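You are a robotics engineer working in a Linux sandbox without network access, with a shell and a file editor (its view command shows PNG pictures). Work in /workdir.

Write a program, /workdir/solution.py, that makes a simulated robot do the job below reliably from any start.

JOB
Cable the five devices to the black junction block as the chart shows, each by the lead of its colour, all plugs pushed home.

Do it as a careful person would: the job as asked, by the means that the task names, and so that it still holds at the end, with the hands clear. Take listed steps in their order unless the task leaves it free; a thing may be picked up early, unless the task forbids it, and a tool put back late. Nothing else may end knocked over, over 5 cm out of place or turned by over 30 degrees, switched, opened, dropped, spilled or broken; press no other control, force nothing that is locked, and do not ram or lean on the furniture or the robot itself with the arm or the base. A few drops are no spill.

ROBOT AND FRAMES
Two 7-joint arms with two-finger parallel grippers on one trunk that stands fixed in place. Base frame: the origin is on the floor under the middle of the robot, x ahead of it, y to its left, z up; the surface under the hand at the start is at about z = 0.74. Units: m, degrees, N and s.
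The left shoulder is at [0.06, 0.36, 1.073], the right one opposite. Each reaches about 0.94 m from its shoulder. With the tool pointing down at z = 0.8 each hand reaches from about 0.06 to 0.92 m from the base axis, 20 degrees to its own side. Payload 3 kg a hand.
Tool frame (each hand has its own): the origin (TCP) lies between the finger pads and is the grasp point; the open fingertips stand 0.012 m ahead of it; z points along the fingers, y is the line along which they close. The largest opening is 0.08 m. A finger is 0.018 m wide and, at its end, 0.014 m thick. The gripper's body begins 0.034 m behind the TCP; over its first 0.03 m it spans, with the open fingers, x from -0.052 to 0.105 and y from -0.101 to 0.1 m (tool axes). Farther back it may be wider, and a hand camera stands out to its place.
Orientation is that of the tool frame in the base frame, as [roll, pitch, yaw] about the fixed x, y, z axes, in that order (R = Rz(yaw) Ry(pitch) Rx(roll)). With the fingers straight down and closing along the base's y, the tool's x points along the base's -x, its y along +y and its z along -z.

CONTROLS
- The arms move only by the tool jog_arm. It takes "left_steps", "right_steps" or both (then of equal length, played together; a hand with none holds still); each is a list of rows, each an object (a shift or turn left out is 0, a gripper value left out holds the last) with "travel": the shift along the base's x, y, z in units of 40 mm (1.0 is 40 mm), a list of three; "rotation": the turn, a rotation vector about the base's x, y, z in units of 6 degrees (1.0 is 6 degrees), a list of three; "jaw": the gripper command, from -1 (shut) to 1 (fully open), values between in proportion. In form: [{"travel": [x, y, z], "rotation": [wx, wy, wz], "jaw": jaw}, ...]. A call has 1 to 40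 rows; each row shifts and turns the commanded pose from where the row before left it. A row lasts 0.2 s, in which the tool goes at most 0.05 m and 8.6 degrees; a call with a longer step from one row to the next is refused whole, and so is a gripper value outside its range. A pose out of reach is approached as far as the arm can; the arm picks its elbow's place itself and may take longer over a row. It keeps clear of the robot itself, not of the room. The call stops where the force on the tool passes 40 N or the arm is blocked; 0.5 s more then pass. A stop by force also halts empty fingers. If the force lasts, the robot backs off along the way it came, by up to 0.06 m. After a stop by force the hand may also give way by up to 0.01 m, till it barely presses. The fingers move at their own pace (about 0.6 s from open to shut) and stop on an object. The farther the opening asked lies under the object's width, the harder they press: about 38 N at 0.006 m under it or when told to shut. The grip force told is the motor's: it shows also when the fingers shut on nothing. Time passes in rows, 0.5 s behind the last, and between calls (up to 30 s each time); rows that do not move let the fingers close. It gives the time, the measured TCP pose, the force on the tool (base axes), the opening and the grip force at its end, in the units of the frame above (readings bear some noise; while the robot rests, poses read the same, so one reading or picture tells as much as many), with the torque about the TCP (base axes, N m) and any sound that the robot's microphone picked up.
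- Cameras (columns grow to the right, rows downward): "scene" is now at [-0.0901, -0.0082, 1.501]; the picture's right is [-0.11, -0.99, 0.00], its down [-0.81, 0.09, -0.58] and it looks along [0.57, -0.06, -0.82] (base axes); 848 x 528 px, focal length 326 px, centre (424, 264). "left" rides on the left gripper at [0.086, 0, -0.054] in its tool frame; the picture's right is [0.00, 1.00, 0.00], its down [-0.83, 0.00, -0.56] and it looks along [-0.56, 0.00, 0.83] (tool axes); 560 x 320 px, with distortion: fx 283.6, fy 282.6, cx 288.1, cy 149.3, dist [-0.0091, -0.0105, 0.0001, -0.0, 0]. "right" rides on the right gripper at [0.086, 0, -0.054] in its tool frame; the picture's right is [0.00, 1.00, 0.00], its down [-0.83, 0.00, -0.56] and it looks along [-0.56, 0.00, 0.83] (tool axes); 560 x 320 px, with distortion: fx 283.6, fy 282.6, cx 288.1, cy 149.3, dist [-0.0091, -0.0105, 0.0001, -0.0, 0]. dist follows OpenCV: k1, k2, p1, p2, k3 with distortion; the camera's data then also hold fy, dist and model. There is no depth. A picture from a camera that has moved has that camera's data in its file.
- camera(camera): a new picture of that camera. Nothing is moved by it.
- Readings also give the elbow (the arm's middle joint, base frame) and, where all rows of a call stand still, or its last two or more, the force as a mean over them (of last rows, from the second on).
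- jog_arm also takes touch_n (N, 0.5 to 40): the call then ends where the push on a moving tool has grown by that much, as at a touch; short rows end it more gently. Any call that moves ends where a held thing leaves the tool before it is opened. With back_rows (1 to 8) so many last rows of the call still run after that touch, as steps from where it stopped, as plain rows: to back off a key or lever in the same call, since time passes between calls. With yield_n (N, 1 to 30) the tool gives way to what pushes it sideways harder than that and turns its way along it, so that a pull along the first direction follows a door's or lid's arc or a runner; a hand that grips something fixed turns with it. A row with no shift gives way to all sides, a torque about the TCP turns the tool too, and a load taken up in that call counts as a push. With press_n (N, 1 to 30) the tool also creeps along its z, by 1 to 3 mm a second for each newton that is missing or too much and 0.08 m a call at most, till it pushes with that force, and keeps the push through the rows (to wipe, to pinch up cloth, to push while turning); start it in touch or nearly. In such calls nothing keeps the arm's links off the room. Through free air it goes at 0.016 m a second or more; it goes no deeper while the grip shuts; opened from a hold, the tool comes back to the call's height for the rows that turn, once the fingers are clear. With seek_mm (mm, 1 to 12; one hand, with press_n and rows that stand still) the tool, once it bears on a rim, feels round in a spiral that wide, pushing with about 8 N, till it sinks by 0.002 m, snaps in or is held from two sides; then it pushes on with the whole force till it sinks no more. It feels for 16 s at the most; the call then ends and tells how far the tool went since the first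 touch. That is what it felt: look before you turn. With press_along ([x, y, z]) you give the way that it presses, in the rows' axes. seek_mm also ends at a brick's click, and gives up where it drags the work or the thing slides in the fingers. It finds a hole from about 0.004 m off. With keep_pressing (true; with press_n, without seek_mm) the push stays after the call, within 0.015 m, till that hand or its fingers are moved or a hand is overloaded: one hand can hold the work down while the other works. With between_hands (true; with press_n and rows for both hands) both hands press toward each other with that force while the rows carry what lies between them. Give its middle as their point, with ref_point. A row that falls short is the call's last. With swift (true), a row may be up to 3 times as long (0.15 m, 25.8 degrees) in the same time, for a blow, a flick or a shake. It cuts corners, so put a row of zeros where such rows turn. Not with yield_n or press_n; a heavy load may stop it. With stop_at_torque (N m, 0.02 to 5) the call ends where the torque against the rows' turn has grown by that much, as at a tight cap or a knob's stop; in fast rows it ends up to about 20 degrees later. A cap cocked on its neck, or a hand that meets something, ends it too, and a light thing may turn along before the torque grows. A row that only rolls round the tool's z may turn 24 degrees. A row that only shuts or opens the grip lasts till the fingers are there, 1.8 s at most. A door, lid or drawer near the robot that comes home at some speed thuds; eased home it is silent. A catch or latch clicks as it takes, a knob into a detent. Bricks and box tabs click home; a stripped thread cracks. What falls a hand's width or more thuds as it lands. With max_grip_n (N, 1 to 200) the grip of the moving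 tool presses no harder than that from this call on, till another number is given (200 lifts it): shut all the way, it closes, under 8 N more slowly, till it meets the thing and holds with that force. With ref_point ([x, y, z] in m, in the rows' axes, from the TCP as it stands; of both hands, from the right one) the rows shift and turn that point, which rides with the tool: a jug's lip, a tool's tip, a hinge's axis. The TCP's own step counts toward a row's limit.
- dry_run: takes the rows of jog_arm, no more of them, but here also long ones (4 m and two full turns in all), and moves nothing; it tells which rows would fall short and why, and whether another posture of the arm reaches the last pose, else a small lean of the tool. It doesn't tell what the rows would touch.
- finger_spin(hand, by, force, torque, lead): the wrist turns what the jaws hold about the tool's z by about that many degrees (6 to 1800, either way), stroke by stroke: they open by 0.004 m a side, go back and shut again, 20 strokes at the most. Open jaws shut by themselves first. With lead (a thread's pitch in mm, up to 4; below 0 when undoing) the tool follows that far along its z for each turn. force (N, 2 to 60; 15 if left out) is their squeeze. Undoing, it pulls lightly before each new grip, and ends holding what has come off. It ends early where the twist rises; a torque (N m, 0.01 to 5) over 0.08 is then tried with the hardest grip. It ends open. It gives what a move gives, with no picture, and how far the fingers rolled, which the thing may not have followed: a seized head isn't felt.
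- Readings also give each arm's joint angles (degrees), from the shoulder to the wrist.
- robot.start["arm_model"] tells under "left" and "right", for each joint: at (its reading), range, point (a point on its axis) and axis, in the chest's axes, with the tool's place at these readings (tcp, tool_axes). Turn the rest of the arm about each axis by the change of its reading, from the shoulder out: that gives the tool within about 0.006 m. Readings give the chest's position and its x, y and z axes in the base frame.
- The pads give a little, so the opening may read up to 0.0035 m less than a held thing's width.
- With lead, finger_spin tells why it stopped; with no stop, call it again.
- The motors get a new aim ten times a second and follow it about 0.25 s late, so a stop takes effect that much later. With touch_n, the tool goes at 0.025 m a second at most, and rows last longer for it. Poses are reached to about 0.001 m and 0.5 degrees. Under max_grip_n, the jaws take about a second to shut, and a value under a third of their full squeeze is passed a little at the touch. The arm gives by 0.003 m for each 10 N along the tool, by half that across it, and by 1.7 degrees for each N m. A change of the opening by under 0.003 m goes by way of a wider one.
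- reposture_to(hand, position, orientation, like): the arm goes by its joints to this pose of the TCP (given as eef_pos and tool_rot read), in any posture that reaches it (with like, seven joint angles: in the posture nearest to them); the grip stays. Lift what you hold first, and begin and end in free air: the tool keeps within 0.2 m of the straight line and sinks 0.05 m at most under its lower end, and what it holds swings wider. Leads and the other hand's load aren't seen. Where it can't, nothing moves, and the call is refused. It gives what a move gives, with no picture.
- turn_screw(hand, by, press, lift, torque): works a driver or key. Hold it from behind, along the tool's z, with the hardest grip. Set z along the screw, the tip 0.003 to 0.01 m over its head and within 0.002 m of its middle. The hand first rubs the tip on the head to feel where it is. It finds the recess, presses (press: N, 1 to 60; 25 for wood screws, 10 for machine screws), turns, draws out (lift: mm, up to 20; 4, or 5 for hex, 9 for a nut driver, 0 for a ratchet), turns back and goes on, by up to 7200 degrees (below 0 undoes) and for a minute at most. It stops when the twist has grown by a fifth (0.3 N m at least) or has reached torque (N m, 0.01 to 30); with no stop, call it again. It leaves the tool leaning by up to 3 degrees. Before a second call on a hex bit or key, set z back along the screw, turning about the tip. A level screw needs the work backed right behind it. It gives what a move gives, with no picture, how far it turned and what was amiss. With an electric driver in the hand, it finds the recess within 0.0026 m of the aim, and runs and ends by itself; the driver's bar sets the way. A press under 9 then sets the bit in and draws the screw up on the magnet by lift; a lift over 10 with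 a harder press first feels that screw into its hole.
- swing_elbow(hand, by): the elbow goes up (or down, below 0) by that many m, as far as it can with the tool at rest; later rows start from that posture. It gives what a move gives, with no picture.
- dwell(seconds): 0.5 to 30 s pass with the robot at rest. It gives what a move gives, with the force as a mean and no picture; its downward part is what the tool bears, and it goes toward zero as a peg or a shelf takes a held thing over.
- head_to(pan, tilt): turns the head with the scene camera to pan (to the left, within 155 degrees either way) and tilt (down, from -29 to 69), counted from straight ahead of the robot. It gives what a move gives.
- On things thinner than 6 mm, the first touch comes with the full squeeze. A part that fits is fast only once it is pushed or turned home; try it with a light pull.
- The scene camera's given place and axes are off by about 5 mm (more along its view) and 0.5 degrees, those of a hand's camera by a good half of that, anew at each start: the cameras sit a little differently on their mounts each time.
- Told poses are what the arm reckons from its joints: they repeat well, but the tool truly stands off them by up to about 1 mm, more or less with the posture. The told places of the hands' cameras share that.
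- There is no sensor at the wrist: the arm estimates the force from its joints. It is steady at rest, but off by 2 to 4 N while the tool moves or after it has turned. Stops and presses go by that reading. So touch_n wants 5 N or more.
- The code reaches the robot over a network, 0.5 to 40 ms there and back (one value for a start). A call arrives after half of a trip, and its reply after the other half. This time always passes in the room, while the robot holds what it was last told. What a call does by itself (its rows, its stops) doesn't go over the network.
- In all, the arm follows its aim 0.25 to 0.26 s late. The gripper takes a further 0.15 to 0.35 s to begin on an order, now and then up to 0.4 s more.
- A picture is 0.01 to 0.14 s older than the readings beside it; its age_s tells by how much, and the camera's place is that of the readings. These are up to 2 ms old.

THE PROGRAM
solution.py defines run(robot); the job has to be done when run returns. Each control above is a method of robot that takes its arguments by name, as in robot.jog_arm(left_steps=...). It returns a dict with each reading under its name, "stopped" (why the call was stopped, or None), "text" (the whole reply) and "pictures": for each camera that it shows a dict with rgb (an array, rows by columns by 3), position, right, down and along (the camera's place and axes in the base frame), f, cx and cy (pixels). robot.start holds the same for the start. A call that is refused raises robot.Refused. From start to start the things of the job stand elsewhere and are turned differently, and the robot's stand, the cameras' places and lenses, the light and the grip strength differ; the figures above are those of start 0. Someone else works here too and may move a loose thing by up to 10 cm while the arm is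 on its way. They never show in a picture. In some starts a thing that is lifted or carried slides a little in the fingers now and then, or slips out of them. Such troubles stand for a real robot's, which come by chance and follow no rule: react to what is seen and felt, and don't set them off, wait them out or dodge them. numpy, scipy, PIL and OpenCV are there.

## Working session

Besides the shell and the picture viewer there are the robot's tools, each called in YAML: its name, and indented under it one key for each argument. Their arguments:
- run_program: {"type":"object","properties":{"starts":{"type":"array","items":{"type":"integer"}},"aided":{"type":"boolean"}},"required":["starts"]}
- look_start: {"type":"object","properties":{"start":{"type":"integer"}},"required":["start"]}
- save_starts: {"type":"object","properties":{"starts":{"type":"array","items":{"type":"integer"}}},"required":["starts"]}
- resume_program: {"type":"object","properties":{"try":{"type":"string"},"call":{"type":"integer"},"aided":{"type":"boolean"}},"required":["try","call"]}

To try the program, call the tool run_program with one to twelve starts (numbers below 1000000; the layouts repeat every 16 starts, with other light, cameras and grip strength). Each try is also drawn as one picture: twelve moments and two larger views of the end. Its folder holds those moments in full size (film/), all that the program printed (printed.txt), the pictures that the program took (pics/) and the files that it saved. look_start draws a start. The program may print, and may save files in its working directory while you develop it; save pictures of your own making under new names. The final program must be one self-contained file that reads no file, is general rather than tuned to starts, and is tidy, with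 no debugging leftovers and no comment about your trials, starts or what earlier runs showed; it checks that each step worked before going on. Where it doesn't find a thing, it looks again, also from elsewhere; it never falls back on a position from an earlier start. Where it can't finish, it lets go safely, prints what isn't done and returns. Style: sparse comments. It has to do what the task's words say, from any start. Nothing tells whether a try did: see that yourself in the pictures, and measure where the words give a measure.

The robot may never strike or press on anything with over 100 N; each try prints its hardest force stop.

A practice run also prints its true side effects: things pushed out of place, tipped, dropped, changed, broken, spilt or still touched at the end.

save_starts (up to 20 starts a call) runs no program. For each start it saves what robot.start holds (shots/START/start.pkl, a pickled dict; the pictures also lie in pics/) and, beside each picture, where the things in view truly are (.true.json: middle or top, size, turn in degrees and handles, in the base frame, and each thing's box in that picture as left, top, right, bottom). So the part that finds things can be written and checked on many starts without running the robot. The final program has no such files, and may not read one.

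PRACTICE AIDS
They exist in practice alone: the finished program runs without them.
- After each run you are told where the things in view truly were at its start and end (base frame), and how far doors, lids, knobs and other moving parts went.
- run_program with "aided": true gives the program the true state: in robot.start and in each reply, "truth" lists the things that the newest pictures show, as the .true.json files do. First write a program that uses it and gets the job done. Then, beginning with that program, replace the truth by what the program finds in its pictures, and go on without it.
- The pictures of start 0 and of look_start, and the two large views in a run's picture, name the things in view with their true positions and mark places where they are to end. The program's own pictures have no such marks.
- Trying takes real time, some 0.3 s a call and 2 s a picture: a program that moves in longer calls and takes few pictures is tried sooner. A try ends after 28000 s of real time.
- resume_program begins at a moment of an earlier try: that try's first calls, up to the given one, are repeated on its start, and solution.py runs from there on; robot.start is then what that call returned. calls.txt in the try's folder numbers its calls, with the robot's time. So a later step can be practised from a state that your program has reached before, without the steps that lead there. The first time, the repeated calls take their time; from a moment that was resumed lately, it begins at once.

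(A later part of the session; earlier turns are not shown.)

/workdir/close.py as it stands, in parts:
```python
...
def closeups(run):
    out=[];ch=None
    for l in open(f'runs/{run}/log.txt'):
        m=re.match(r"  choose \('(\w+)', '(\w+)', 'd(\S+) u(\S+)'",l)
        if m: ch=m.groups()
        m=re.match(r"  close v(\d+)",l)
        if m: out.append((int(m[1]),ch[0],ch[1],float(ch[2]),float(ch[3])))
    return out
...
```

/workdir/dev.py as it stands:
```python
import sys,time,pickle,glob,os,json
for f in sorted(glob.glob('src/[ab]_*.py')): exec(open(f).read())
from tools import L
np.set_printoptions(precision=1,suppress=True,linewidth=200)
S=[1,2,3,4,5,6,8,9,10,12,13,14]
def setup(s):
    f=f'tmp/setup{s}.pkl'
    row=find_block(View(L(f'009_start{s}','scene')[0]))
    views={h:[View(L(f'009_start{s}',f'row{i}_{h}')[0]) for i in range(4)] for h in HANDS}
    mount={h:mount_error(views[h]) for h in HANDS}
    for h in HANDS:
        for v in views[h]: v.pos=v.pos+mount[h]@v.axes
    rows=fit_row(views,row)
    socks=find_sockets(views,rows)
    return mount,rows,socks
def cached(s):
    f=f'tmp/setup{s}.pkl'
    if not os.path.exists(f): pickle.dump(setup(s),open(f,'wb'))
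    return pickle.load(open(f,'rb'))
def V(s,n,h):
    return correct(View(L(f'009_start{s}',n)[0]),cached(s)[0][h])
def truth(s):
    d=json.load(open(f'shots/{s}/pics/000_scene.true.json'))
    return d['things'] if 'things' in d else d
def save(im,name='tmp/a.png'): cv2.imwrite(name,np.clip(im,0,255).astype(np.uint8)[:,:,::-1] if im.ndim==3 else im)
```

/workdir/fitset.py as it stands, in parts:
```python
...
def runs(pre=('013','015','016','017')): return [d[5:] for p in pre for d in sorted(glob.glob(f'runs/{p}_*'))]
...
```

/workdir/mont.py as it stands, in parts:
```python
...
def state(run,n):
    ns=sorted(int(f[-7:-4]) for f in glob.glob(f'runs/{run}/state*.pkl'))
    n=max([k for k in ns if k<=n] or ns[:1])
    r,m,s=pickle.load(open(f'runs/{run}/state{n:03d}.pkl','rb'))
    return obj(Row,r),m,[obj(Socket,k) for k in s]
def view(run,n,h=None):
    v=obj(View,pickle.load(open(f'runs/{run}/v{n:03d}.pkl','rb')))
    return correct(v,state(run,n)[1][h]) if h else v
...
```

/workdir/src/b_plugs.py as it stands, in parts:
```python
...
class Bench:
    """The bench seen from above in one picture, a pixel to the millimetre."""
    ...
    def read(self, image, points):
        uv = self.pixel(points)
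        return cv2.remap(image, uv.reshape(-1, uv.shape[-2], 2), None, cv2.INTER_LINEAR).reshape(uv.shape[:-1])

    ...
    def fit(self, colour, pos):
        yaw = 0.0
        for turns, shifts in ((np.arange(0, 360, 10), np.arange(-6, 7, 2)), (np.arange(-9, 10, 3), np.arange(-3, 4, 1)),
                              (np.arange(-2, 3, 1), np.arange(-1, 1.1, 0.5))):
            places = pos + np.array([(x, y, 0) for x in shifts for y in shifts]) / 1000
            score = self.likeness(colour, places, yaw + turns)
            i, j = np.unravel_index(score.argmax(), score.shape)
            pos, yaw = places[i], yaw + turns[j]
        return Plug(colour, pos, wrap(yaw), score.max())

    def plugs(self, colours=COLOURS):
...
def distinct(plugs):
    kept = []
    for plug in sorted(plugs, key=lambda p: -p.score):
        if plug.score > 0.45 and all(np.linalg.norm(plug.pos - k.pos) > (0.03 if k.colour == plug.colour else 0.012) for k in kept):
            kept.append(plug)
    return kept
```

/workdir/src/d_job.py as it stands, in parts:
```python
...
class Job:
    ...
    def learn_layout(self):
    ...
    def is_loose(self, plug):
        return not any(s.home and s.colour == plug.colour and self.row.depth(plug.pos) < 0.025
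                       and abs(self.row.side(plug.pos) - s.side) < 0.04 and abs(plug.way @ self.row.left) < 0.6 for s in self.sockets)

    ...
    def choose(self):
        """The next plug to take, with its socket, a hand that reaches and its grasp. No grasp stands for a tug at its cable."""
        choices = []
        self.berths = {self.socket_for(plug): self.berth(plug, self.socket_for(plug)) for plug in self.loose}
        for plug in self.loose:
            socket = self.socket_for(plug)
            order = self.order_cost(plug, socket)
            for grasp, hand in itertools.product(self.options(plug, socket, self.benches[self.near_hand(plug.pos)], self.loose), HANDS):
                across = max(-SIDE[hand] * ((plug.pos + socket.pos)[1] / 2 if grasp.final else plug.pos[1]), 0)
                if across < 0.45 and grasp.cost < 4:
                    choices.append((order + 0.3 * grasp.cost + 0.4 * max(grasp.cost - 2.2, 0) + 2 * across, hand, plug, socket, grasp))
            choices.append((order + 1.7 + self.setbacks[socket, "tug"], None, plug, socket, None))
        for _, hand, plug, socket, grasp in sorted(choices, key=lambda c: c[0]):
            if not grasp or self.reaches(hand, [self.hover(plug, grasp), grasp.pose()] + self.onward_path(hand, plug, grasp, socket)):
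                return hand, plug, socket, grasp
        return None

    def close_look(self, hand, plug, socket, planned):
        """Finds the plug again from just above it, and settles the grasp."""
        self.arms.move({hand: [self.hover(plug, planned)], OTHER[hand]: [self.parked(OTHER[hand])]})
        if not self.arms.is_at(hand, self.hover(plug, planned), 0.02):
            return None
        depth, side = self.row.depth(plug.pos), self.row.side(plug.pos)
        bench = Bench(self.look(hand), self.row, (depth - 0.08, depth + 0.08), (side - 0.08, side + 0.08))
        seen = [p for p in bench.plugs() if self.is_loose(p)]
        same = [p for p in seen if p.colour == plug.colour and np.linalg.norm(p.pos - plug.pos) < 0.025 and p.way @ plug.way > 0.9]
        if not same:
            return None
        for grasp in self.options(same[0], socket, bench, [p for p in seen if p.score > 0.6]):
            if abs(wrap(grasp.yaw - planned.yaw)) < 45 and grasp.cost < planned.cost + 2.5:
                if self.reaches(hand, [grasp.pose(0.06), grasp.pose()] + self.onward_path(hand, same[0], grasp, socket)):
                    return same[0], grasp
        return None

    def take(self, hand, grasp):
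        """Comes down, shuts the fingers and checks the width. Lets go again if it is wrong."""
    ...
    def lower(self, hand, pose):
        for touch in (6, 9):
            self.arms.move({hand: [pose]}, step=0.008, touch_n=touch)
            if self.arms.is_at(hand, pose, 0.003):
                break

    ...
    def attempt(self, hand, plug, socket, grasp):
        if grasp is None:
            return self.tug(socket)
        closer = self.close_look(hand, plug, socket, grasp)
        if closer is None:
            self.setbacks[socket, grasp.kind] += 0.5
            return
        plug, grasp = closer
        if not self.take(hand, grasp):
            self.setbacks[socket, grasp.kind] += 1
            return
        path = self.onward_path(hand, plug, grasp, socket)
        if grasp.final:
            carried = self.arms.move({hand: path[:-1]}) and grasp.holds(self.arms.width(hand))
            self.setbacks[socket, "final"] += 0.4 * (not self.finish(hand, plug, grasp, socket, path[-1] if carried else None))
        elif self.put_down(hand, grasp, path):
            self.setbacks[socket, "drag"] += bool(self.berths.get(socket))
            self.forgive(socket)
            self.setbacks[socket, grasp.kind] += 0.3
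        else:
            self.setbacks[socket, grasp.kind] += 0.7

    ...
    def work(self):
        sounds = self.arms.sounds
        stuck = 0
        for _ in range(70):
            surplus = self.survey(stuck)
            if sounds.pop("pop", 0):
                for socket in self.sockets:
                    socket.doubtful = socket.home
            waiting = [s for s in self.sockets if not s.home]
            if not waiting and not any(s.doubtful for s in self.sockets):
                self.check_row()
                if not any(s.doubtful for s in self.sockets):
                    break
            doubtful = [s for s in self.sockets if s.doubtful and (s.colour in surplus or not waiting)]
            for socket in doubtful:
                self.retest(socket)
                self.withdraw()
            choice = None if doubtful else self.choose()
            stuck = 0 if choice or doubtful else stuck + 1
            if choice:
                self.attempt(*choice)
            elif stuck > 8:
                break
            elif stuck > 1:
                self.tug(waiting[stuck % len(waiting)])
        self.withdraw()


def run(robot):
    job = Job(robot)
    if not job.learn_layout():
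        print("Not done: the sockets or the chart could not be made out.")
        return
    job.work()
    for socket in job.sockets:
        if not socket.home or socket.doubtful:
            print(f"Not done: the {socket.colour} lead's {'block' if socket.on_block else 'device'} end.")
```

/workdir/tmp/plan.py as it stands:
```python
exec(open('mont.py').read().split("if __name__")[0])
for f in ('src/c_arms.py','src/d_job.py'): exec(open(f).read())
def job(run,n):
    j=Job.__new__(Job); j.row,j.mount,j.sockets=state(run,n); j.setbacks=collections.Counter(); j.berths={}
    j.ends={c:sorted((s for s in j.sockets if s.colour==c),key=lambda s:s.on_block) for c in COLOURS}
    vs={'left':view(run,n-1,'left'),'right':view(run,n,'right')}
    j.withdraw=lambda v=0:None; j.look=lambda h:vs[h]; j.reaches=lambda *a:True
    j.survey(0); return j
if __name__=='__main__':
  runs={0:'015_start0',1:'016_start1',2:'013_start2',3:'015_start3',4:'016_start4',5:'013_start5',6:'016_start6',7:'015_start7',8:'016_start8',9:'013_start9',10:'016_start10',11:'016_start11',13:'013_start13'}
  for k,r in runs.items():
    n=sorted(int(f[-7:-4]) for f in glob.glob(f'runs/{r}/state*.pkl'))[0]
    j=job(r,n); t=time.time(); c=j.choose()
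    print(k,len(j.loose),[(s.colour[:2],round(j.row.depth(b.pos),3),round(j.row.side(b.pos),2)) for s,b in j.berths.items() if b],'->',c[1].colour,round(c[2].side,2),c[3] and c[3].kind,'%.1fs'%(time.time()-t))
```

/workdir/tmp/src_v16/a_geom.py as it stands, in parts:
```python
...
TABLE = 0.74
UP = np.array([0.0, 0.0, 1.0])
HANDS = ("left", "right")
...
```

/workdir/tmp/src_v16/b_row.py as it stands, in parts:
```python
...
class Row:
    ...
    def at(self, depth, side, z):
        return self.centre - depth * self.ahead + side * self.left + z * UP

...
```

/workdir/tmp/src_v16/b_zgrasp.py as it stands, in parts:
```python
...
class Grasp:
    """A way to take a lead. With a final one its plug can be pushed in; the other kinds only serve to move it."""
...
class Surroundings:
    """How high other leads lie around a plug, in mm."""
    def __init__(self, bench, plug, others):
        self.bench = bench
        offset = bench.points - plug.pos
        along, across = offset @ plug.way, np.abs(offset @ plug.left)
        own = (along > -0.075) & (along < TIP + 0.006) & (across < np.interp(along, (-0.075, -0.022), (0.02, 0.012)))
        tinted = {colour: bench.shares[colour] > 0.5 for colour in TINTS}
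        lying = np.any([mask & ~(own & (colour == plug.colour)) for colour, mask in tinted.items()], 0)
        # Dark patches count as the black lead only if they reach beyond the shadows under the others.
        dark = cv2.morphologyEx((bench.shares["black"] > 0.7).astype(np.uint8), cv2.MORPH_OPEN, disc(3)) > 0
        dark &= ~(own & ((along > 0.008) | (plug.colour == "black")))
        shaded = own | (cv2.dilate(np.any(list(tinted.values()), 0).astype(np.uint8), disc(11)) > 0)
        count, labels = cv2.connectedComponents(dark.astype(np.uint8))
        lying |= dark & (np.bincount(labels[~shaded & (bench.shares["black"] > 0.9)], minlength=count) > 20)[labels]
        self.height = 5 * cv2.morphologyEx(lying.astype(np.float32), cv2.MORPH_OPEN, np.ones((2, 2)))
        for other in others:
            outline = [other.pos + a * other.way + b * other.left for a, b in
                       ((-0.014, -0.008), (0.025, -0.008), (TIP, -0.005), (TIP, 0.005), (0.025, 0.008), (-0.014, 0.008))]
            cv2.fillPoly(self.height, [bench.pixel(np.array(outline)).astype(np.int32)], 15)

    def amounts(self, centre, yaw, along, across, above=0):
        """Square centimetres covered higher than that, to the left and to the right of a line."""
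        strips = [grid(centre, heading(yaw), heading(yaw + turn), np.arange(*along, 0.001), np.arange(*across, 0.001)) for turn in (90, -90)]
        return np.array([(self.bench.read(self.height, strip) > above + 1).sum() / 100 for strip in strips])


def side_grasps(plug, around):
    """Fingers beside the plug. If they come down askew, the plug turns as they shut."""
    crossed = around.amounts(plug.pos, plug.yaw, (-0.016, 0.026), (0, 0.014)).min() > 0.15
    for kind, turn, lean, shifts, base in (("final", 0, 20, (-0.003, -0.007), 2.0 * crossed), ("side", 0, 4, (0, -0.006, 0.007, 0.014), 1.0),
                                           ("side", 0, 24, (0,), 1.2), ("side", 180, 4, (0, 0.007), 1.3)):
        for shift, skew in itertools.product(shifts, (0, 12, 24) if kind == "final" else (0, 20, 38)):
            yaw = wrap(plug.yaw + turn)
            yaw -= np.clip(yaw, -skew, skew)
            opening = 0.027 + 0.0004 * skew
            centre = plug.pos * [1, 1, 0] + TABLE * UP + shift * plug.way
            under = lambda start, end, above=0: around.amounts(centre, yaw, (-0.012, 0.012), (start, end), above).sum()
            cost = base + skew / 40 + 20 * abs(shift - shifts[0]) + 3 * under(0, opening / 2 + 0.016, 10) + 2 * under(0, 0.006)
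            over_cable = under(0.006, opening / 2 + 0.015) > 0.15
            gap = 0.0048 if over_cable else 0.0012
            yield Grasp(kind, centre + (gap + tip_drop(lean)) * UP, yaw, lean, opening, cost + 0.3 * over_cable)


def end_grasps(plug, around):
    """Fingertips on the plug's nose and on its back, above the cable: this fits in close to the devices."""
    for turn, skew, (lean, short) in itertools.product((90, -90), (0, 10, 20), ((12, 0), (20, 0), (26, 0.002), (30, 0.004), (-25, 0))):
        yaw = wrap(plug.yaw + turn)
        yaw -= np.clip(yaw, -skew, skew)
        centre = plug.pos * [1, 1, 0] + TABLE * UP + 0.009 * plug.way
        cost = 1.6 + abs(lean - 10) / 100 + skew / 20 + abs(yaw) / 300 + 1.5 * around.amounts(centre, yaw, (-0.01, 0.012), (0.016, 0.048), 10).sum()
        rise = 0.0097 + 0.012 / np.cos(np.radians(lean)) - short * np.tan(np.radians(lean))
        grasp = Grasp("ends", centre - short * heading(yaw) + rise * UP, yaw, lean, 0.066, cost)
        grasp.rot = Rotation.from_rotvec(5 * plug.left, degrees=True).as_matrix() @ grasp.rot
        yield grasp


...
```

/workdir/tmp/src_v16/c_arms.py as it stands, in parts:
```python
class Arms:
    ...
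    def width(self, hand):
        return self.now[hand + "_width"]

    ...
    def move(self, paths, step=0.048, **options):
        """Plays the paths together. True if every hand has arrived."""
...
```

View /workdir/tmp/a.png

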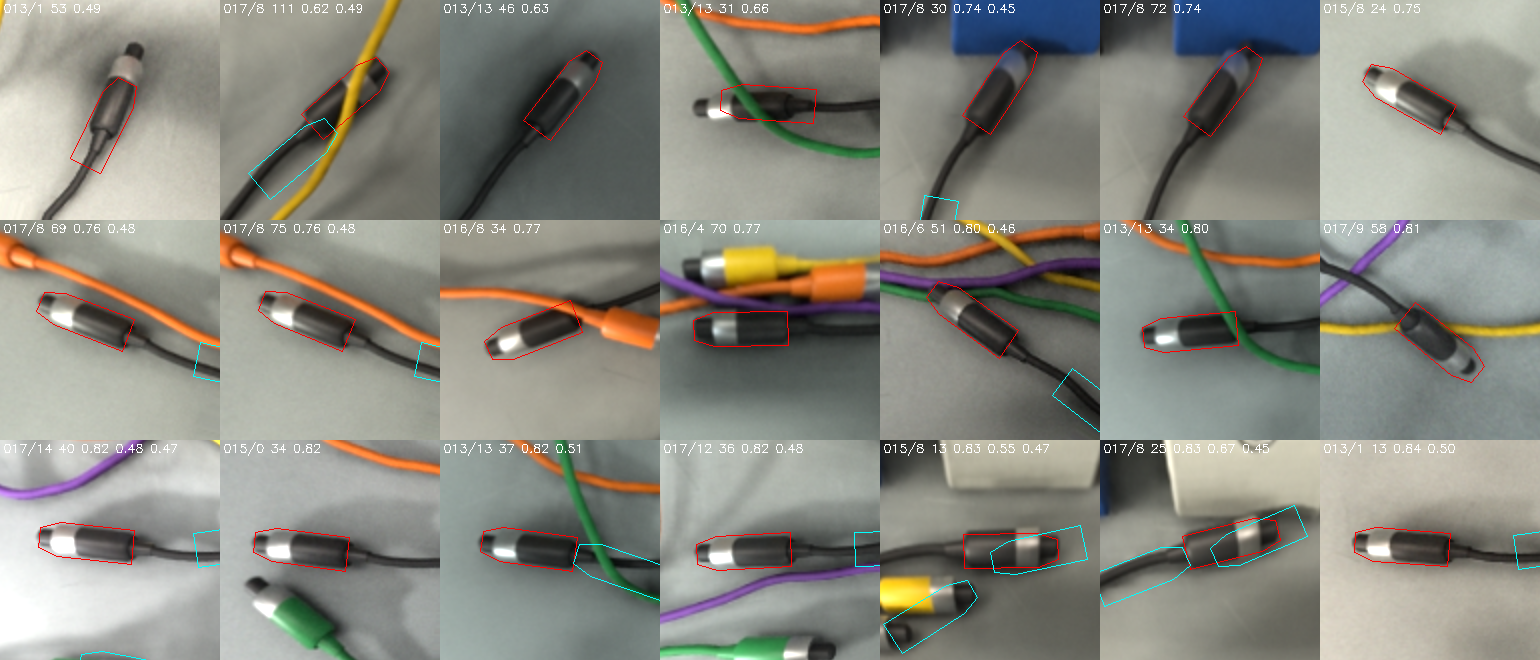

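```bash
cd /workdir; sed -i 's/np.arange(-6, 7, 2)), (np.arange(-9, 10, 3)/np.arange(-10, 11, 2)), (np.arange(-9, 10, 3)/; s/> (0.03 if k.colour == plug.colour else 0.012)/> (0.05 if k.colour == plug.colour else 0.012)/' src/b_plugs.py
cat > stats.py <<'E'
import sys,glob,re,collections
C=collections.defaultdict(list)
for d in [d for p in sys.argv[1:] for d in sorted(glob.glob(f'runs/{p}_*'))]:
    key=None
    for l in open(d+'/log.txt'):
        l=re.sub(r'\s+',' ',l.replace("'",'').replace('array','').replace('np.float64','')).strip()
        m=re.match(r'choose \((\w+), (\w+), d(\S+) u(\S+), to (\S+), (.*)\)',l)
        if m: dep=float(m[3]); key=('tug',0) if 'None' in m[6] and m[1]=='None' else None; tag=f'{d[5:8]}/{d[14:]}'; n=0
        m=re.match(r'close v(\d+) .*\]\), ([\d.]+), (\w+), (\S+), z(\S+), (\S+)\)',l)
        if m: key=(m[3],int(m[4]),'hi' if m[3]!='ends' and float(m[5])>0.757+0.002*(int(m[4])>10) else ''); n=m[1]; cost=float(m[6])
        if key is None: continue
        m=re.match(r'take False w (\S+)',l)
        if m: C[key].append(('take',f'{tag}:{n} d{dep*1000:.0f} w{m[1]}'))
        elif l.startswith(('put True','push True')): C[key].append(('ok',f'd{dep*1000:.0f}')); key=None
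        elif l.startswith(('put False','push False')): C[key].append((l[:4].strip(),f'{tag}:{n} d{dep*1000:.0f}')); key=None
for k,v in sorted(C.items()):
    print(k,dict(collections.Counter(a for a,_ in v)))
    for kind in ('take','put','push'):
        x=[b for a,b in v if a==kind]
        if x: print('    ',kind,'; '.join(x))
    if k[0]=='ends' and k[1]>19: print('     ok',*[b for a,b in v if a=='ok'])
E
python stats.py 015 016 017
```

```text
('ends', -25, '') {'ok': 5}
('ends', 12, '') {'ok': 39, 'put': 2, 'take': 1}
     take 016/4:70 d195 wNone
     put 016/1:19 d94; 016/1:25 d88
('ends', 20, '') {'ok': 8, 'take': 1, 'put': 1}
     take 015/8:13 d37 w0.0
     put 016/8:22 d44
     ok d43 d43 d44 d39 d41 d49 d43 d45
('ends', 26, '') {'ok': 12, 'take': 8, 'put': 3}
     take 015/3:13 d30 w0.0216; 015/4:28 d23 wNone; 015/8:19 d28 w0.0; 017/12:19 d43 w0.0; 017/3:22 d35 w0.0; 017/6:19 d25 w0.0; 017/8:22 d37 w0.0; 017/8:25 d22 w0.0
     put 017/12:22 d22; 017/3:16 d40; 017/3:19 d33
     ok d41 d26 d27 d20 d25 d38 d26 d28 d30 d27 d26 d32
('ends', 30, '') {'put': 3}
     put 015/4:25 d15; 017/15:22 d20; 017/15:25 d20
     ok
('final', 20, '') {'ok': 153, 'take': 4, 'push': 2}
     take 015/3:34 d198 wNone; 015/7:46 d234 wNone; 015/7:49 d233 wNone; 017/6:54 d168 w0.0163
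     push 015/3:52 d99; 016/4:85 d134
('final', 20, 'hi') {'ok': 48, 'take': 15, 'push': 2}
     take 016/1:46 d168 w0.0035; 016/11:37 d176 w0.0172; 016/11:61 d157 w0.0038; 016/4:34 d135 wNone; 016/4:46 d168 wNone; 016/4:64 d164 wNone; 016/6:60 d123 w0.0173; 017/1:39 d185 w0.0171; 017/1:45 d178 w0.0158; 017/1:54 d154 w0.0166; 017/6:30 d135 w0.0168; 017/6:45 d159 w0.0175; 017/6:60 d197 w0.0161; 017/9:37 d219 w0.0174; 017/9:43 d217 w0.0174
     push 016/6:48 d217; 017/8:90 d278
('side', 4, '') {'ok': 37, 'take': 1}
     take 017/6:51 d164 w0.018
('side', 4, 'hi') {'ok': 24, 'take': 4}
     take 016/4:37 d131 w0.0217; 016/4:55 d173 w0.0209; 016/4:58 d163 wNone; 017/1:42 d182 w0.0037
('side', 24, '') {'ok': 2}
('tug', 0) {'ok': 9}
```

```bash
cd /workdir; python close.py 017_start1:39:42:45:54 017_start6:30:45:51:54:60 017_start9:37:43 016_start11:37:61 016_start6:60 016_start1:46 016_start4:34:46:64
```

```text
(no output)
```

View /workdir/tmp/a.png

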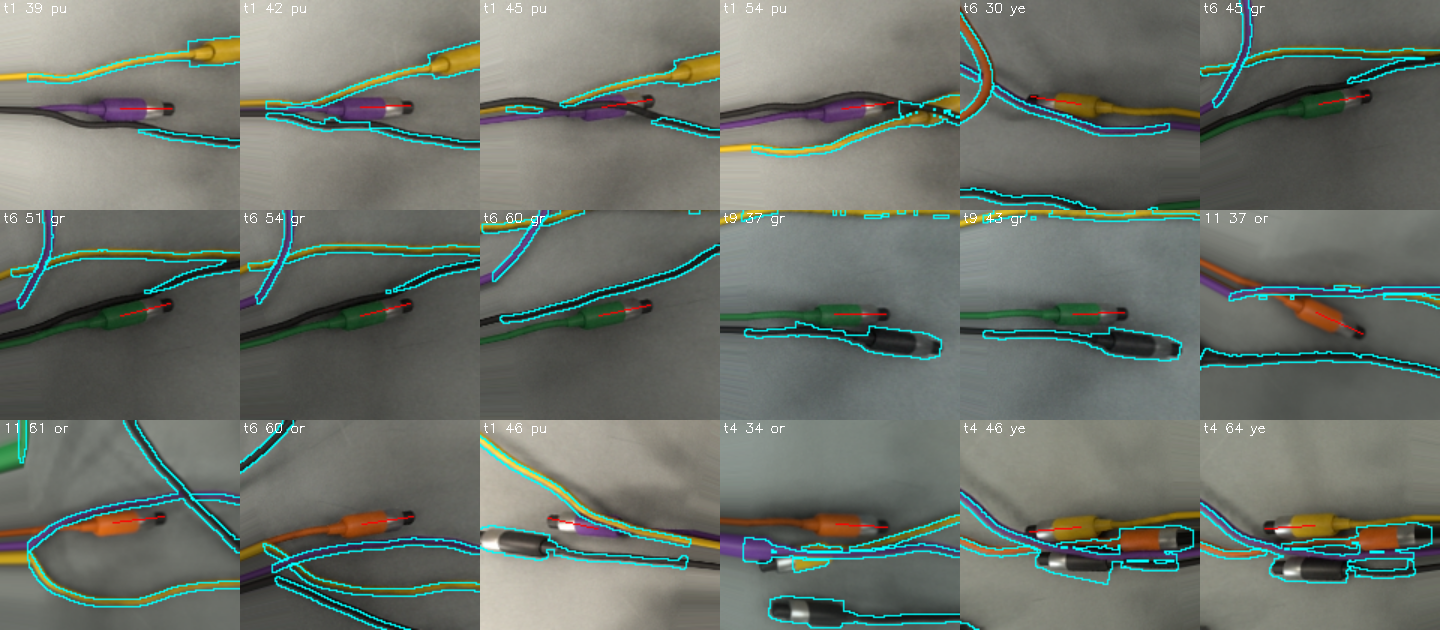

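```bash
cd /workdir; ./lg.sh 017_start9 | cut -c1-120; python mont.py 017_start9
```

```text
== 017_start9

v9 r pu(162,-269)>-190 (side,-93,4,1.0) s.86 put 
v12 r or(32,-217)>46 (ends,-5,26,1.78) e.81 put 
v15 r ye(75,-429)>-300 (ends,-4,12,1.63) e.88 put 
v18 l ye(49,-18)>0 (ends,-8,12,1.65) e.85 put 
v21 l ye(186,1)>0 (final,90,20,0.0) f.82 OK 
v24 l pu(144,78)>92 (final,88,20,0.3) f.82 OK 
v27 r or(188,-230)>46 (final,-106,20,0.3) f.84 OK 
v30 l gr(278,103)>190 (final,80,20,0.0) f.8 OK 
v33 r pu(169,-294)>-190 (final,-79,20,0.3) f.86 OK 
v36 r gr(219,-258)>-46 (final,-89,20,0.3) f.8 |take False w 0.0174 z0.7591 
v39 l or(60,417)>300 (final,25,20,0.6) f.85 OK 
v42 r gr(217,-258)>-46 (final,-90,20,1.1) f.81 |take False w 0.0174 z0.7592 
v45 r gr(214,-258)>-46 (side,-89,4,1.3) s.81 put 
v48 [cf1]r bl(270,255)>-92 (final,102,20,0.0) f.74 OK 
v51 r gr(170,-245)>-46 (final,-65,20,1.26) f.82 OK 
v54 r ye(132,-460)>-300 (final,-83,20,0.0) f.87 OK 
v57 r bl(179,-199)>-410 (side,-130,4,1.3) s.61 put 
v60 r bl(148,-210)>-410 (final,-95,20,0.3) f.7 OK 
v63 |check_row v69 []
```

View /workdir/tmp/a.png

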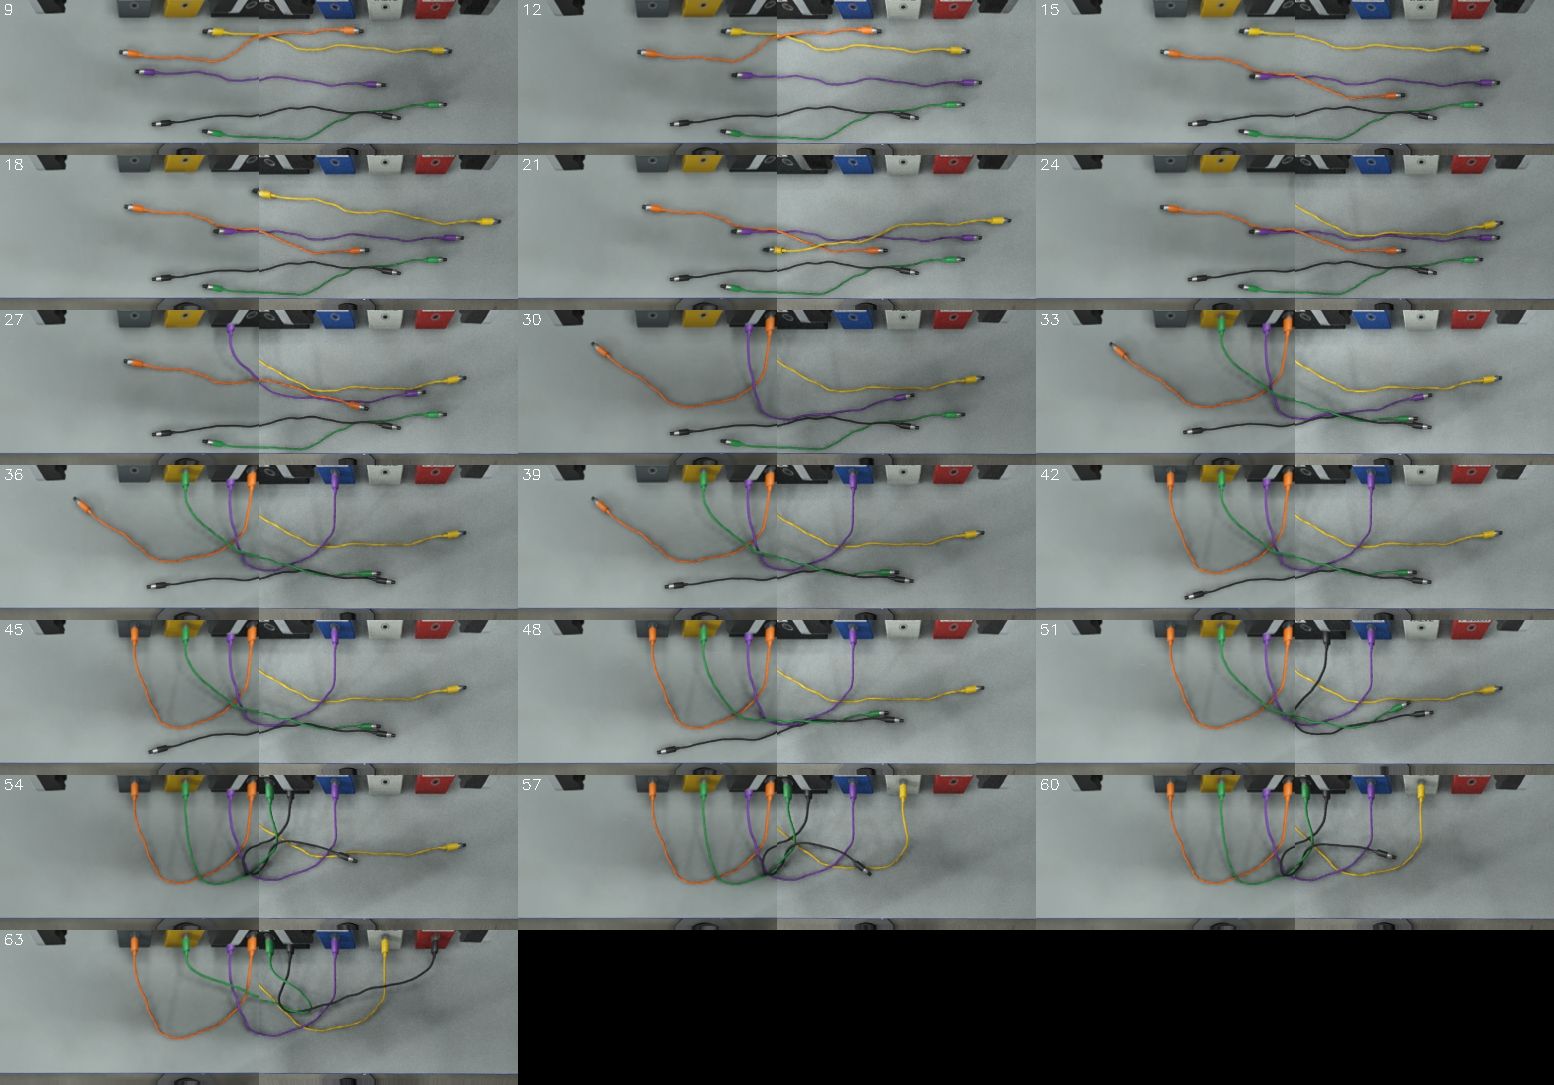

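```bash
cd /workdir; python - <<'E'
s=open('src/b_zgrasp.py').read()
s=s.replace('''dark &= ~(own & ((along > 0.008) | (plug.colour == "black")))''','''dark &= ~(own & (((along > 0.02) & (across < 0.008)) | (plug.colour == "black")))''')
open('src/b_zgrasp.py','w').write(s)
E
cat > tmp/beside.py <<'E'
exec(open('fitset.py').read().split("if __name__=='__main__': evaluate")[0])
R=[]
for run in runs(('015','016','017')):
    row=state(run,0)[0]; txt=open(f'runs/{run}/log.txt').read()
    for n,h,col,d,u in closeups(run):
        m=re.search(r"  close v%d .*'(final|side)'.*\n(?:    .*\n)*  take (\w+) w (\S+)"%n,txt)
        if not m: continue
        b=Bench(view(run,n,h),row,(d-0.08,d+0.08),(u-0.08,u+0.08)); at=row.at(d,u,0.7475)
        ps=b.plugs(); me=[p for p in ps if p.colour==col and np.linalg.norm(p.pos-at)<0.025]
        if not me: continue
        me=me[0]; a=Surroundings(b,me,[p for p in ps if p is not me and p.score>0.6])
        f=[a.amounts(me.pos,me.yaw,al,ac).sum() for al,ac in (((-0.016,0.008),(0,0.014)),((-0.016,0.008),(0.014,0.022)),((-0.03,-0.012),(0,0.01)))]
        ok=m[2]=='True' and float(m[3])<0.0156
        R.append((ok,*f,run,n,m[3]))
pickle.dump(R,open('tmp/beside.pkl','wb'))
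for r in sorted(R,key=lambda r:-r[1]):
    if r[1]>0.1 or not r[0]: print('ok ' if r[0] else 'BAD','%.2f %.2f %.2f'%r[1:4],r[4][:3],r[4][9:],r[5],r[6],end=' | ')
print(len(R), sum(r[2]>0.15 and r[1]<=0.1 for r in R))
E
python tmp/beside.py
```

```text
BAD 2.21 0.53 1.47 017 1 42 0.0037 | BAD 2.18 0.17 0.76 016 4 55 0.0209 | ok  1.73 0.00 1.39 015 4 39 0.0137 | ok  1.73 0.40 1.76 016 8 34 0.0139 | ok  1.62 0.53 1.57 016 11 40 0.0137 | BAD 1.60 0.00 1.30 017 6 45 0.0175 | BAD 1.55 0.00 1.18 017 6 54 0.0163 | BAD 1.49 0.00 1.19 017 6 51 0.018 | BAD 1.47 1.27 1.06 016 1 46 0.0035 | BAD 1.34 0.03 0.46 017 1 39 0.0171 | ok  1.27 0.00 0.96 017 9 25 0.0133 | BAD 1.26 0.00 0.93 016 11 61 0.0038 | BAD 1.26 1.38 0.38 016 4 46 None | BAD 1.26 0.19 0.85 017 9 37 0.0174 | ok  1.24 0.61 0.64 017 3 31 0.0136 | BAD 1.23 1.30 0.95 016 11 58 0.0166 | BAD 1.23 0.41 0.56 017 9 46 0.0177 | ok  1.22 0.05 0.81 017 9 28 0.0136 | BAD 1.19 0.05 0.54 017 1 45 0.0158 | ok  1.16 0.18 0.64 016 4 19 0.0141 | BAD 1.16 1.68 0.54 016 4 28 0.0179 | ok  1.11 0.80 0.20 016 4 76 0.0148 | BAD 1.10 1.04 0.21 016 4 64 None | ok  1.07 0.06 1.01 016 6 54 0.0134 | ok  1.06 0.26 0.84 015 3 19 0.0136 | ok  1.03 0.34 0.23 017 6 63 0.0137 | ok  1.02 0.36 0.98 016 6 48 0.0144 | ok  0.97 0.39 0.55 015 8 39 0.0132 | ok  0.93 0.61 1.42 016 11 55 0.0137 | BAD 0.92 1.58 0.00 016 4 37 0.0217 | ok  0.88 1.33 1.50 015 3 49 0.0136 | BAD 0.87 0.64 0.26 016 4 58 None | ok  0.81 0.60 0.77 015 6 31 0.0134 | ok  0.80 1.66 0.34 017 14 22 0.0137 | BAD 0.80 0.58 0.21 017 6 60 0.0161 | ok  0.77 0.74 0.00 016 8 37 0.0132 | BAD 0.77 0.58 0.00 017 6 30 0.0168 | ok  0.73 0.77 0.63 016 4 97 0.0137 | ok  0.73 0.69 0.40 016 8 40 0.0139 | ok  0.73 1.58 0.00 017 12 39 0.0136 | ok  0.69 0.68 0.00 017 1 27 0.0134 | ok  0.64 0.87 0.93 016 1 16 0.0134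 | ok  0.61 0.95 1.90 016 6 45 0.0139 | ok  0.61 1.06 0.00 017 8 81 0.0134 | ok  0.60 0.91 0.81 015 6 60 0.0134 | ok  0.60 0.81 0.73 016 1 37 0.0136 | BAD 0.60 0.69 0.91 016 11 37 0.0172 | BAD 0.59 0.78 0.00 016 6 60 0.0173 | ok  0.52 0.87 0.00 017 1 57 0.0134 | ok  0.51 0.01 0.14 017 9 58 0.0136 | BAD 0.41 0.77 0.00 017 9 43 0.0174 | ok  0.35 0.96 0.17 016 4 103 0.0133 | ok  0.34 1.65 0.70 017 3 55 0.0136 | ok  0.33 1.05 0.00 017 6 33 0.0132 | ok  0.31 0.91 0.80 015 3 28 0.0136 | ok  0.28 0.89 0.55 017 1 24 0.0133 | ok  0.26 0.47 0.00 016 4 79 0.0141 | ok  0.24 1.02 0.72 016 11 43 0.0134 | ok  0.22 1.21 0.00 017 8 78 0.0132 | ok  0.21 1.19 0.00 016 4 73 0.0133 | ok  0.20 0.61 0.26 016 4 43 0.0137 | ok  0.18 0.00 1.25 017 12 10 0.0138 | ok  0.18 0.97 0.00 017 12 36 0.0136 | BAD 0.10 1.77 0.00 016 4 34 None | BAD 0.00 0.00 0.00 015 3 34 None | BAD 0.00 0.00 0.00 015 7 46 None | BAD 0.00 0.00 0.00 015 7 49 None | BAD 0.00 0.62 0.00 017 1 54 0.0166 | 292 20
```

```bash
cd /workdir; python - <<'E'
s=open('src/b_zgrasp.py').read()
s=s.replace('''    crossed = around.amounts(plug.pos, plug.yaw, (-0.016, 0.026), (0, 0.014)).min() > 0.15
    for kind, turn, lean, shifts, base in (("final", 0, 20, (-0.003, -0.007), 2.0 * crossed), ("side", 0, 4, (0, -0.006, 0.007, 0.014), 1.0),
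''','''    crossed = around.amounts(plug.pos, plug.yaw, (-0.016, 0.026), (0, 0.014)).min() > 0.15
    hemmed_in = around.amounts(plug.pos, plug.yaw, (-0.016, 0.008), (0, 0.014)).sum() > 0.7
    for kind, turn, lean, shifts, base in (("final", 0, 20, (-0.003, -0.007), max(2.0 * crossed, 0.5 * hemmed_in)), ("side", 0, 4, (0, -0.006, 0.007, 0.014), 1.0),
''')
s=s.replace("cost + 0.3 * over_cable)","cost + 0.3 * over_cable + 1.4 * hemmed_in)")
s=s.replace('''cost = 1.6 + abs(lean - 10) / 100 + skew / 20 + abs(yaw) / 300 + 1.5 *''','''cost = 1.6 + abs(lean - 10) / 100 + 2.1 * (lean > 20) + skew / 20 + abs(yaw) / 300
        cost += 1.5 *''')
open('src/b_zgrasp.py','w').write(s)
s=open('src/d_job.py').read()
s=s.replace("if across < 0.45 and grasp.cost < 4:","if across < 0.45 and grasp.cost < 7:")
s=s.replace('''            choices.append((order + 1.7 + self.setbacks[socket, "tug"], None, plug, socket, None))''','''            failed = sum(self.setbacks[socket, kind] for kind in Grasp.WIDTHS)
            choices.append((order + 1.7 + self.setbacks[socket, "tug"] - 0.25 * min(failed, 4), None, plug, socket, None))''')
s=s.replace('''        seen = [p for p in bench.plugs() if self.is_loose(p)]
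''','''        seen = [p for p in distinct(bench.plugs() + [bench.fit(plug.colour, plug.pos)]) if self.is_loose(p)]
''')
s=s.replace('''        if closer is None:
            self.setbacks[socket, grasp.kind] += 0.5
            return
        plug, grasp = closer
        if not self.take(hand, grasp):
            self.setbacks[socket, grasp.kind] += 1
            return
''','''        plug, grasp = closer or (plug, grasp)
        if not closer or not self.take(hand, grasp):
            self.setbacks[socket, grasp.kind] += 1
            self.setbacks[socket, "side"] += grasp.final and grasp.width is not None
            return
''')
s=s.replace("for _ in range(70):","for _ in range(90):")
a=s.index('def run(robot):')
s=s[:a].rstrip('\n')+'''

    def let_go(self):
        for hand in HANDS:
            pos, rot = self.arms.aim[hand]
            if 0.001 < self.arms.width(hand) < 0.05:
                self.lower(hand, (np.append(pos[:2], TABLE + 0.025), rot))
                self.arms.move({hand: [self.arms.width(hand) + 0.016, (pos + 0.1 * UP, rot)]})


def run(robot):
    job = Job(robot)
    try:
        if job.learn_layout():
            job.work()
    except robot.Refused as refusal:
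        print("A move was refused:", refusal)
        job.let_go()
    if not job.ends:
        print("Not done: the sockets or the chart could not be made out, so no lead is plugged in.")
    for colour, pair in (job.ends or {}).items():
        for socket in pair:
            if not socket.home or socket.doubtful:
                print(f"Not done: the {colour} lead's {'block' if socket.on_block else 'device'} end.")
'''
open('src/d_job.py','w').write(s)
E
python tmp/plan.py | sed 's/np.float64//g' | cut -c1-170 | head -4; ./build.sh
```

```text
0 10 [('or', (0.135), (0.58)), ('ye', (0.115), (-0.55)), ('gr', (0.245), (0.5)), ('pu', (0.175), (-0.45)), ('bl', (0.215), (-0.58))] -> green 0.19 side 0.2s
1 10 [('gr', (0.245), (0.5)), ('bl', (0.205), (-0.58))] -> green 0.19 side 0.2s
2 10 [('gr', (0.245), (0.49)), ('pu', (0.165), (-0.46)), ('bl', (0.115), (-0.58))] -> green 0.18 side 0.2s
3 10 [('gr', (0.245), (0.5)), ('bl', (0.125), (-0.58))] -> green 0.19 side 0.2s
1181 solution.py
```

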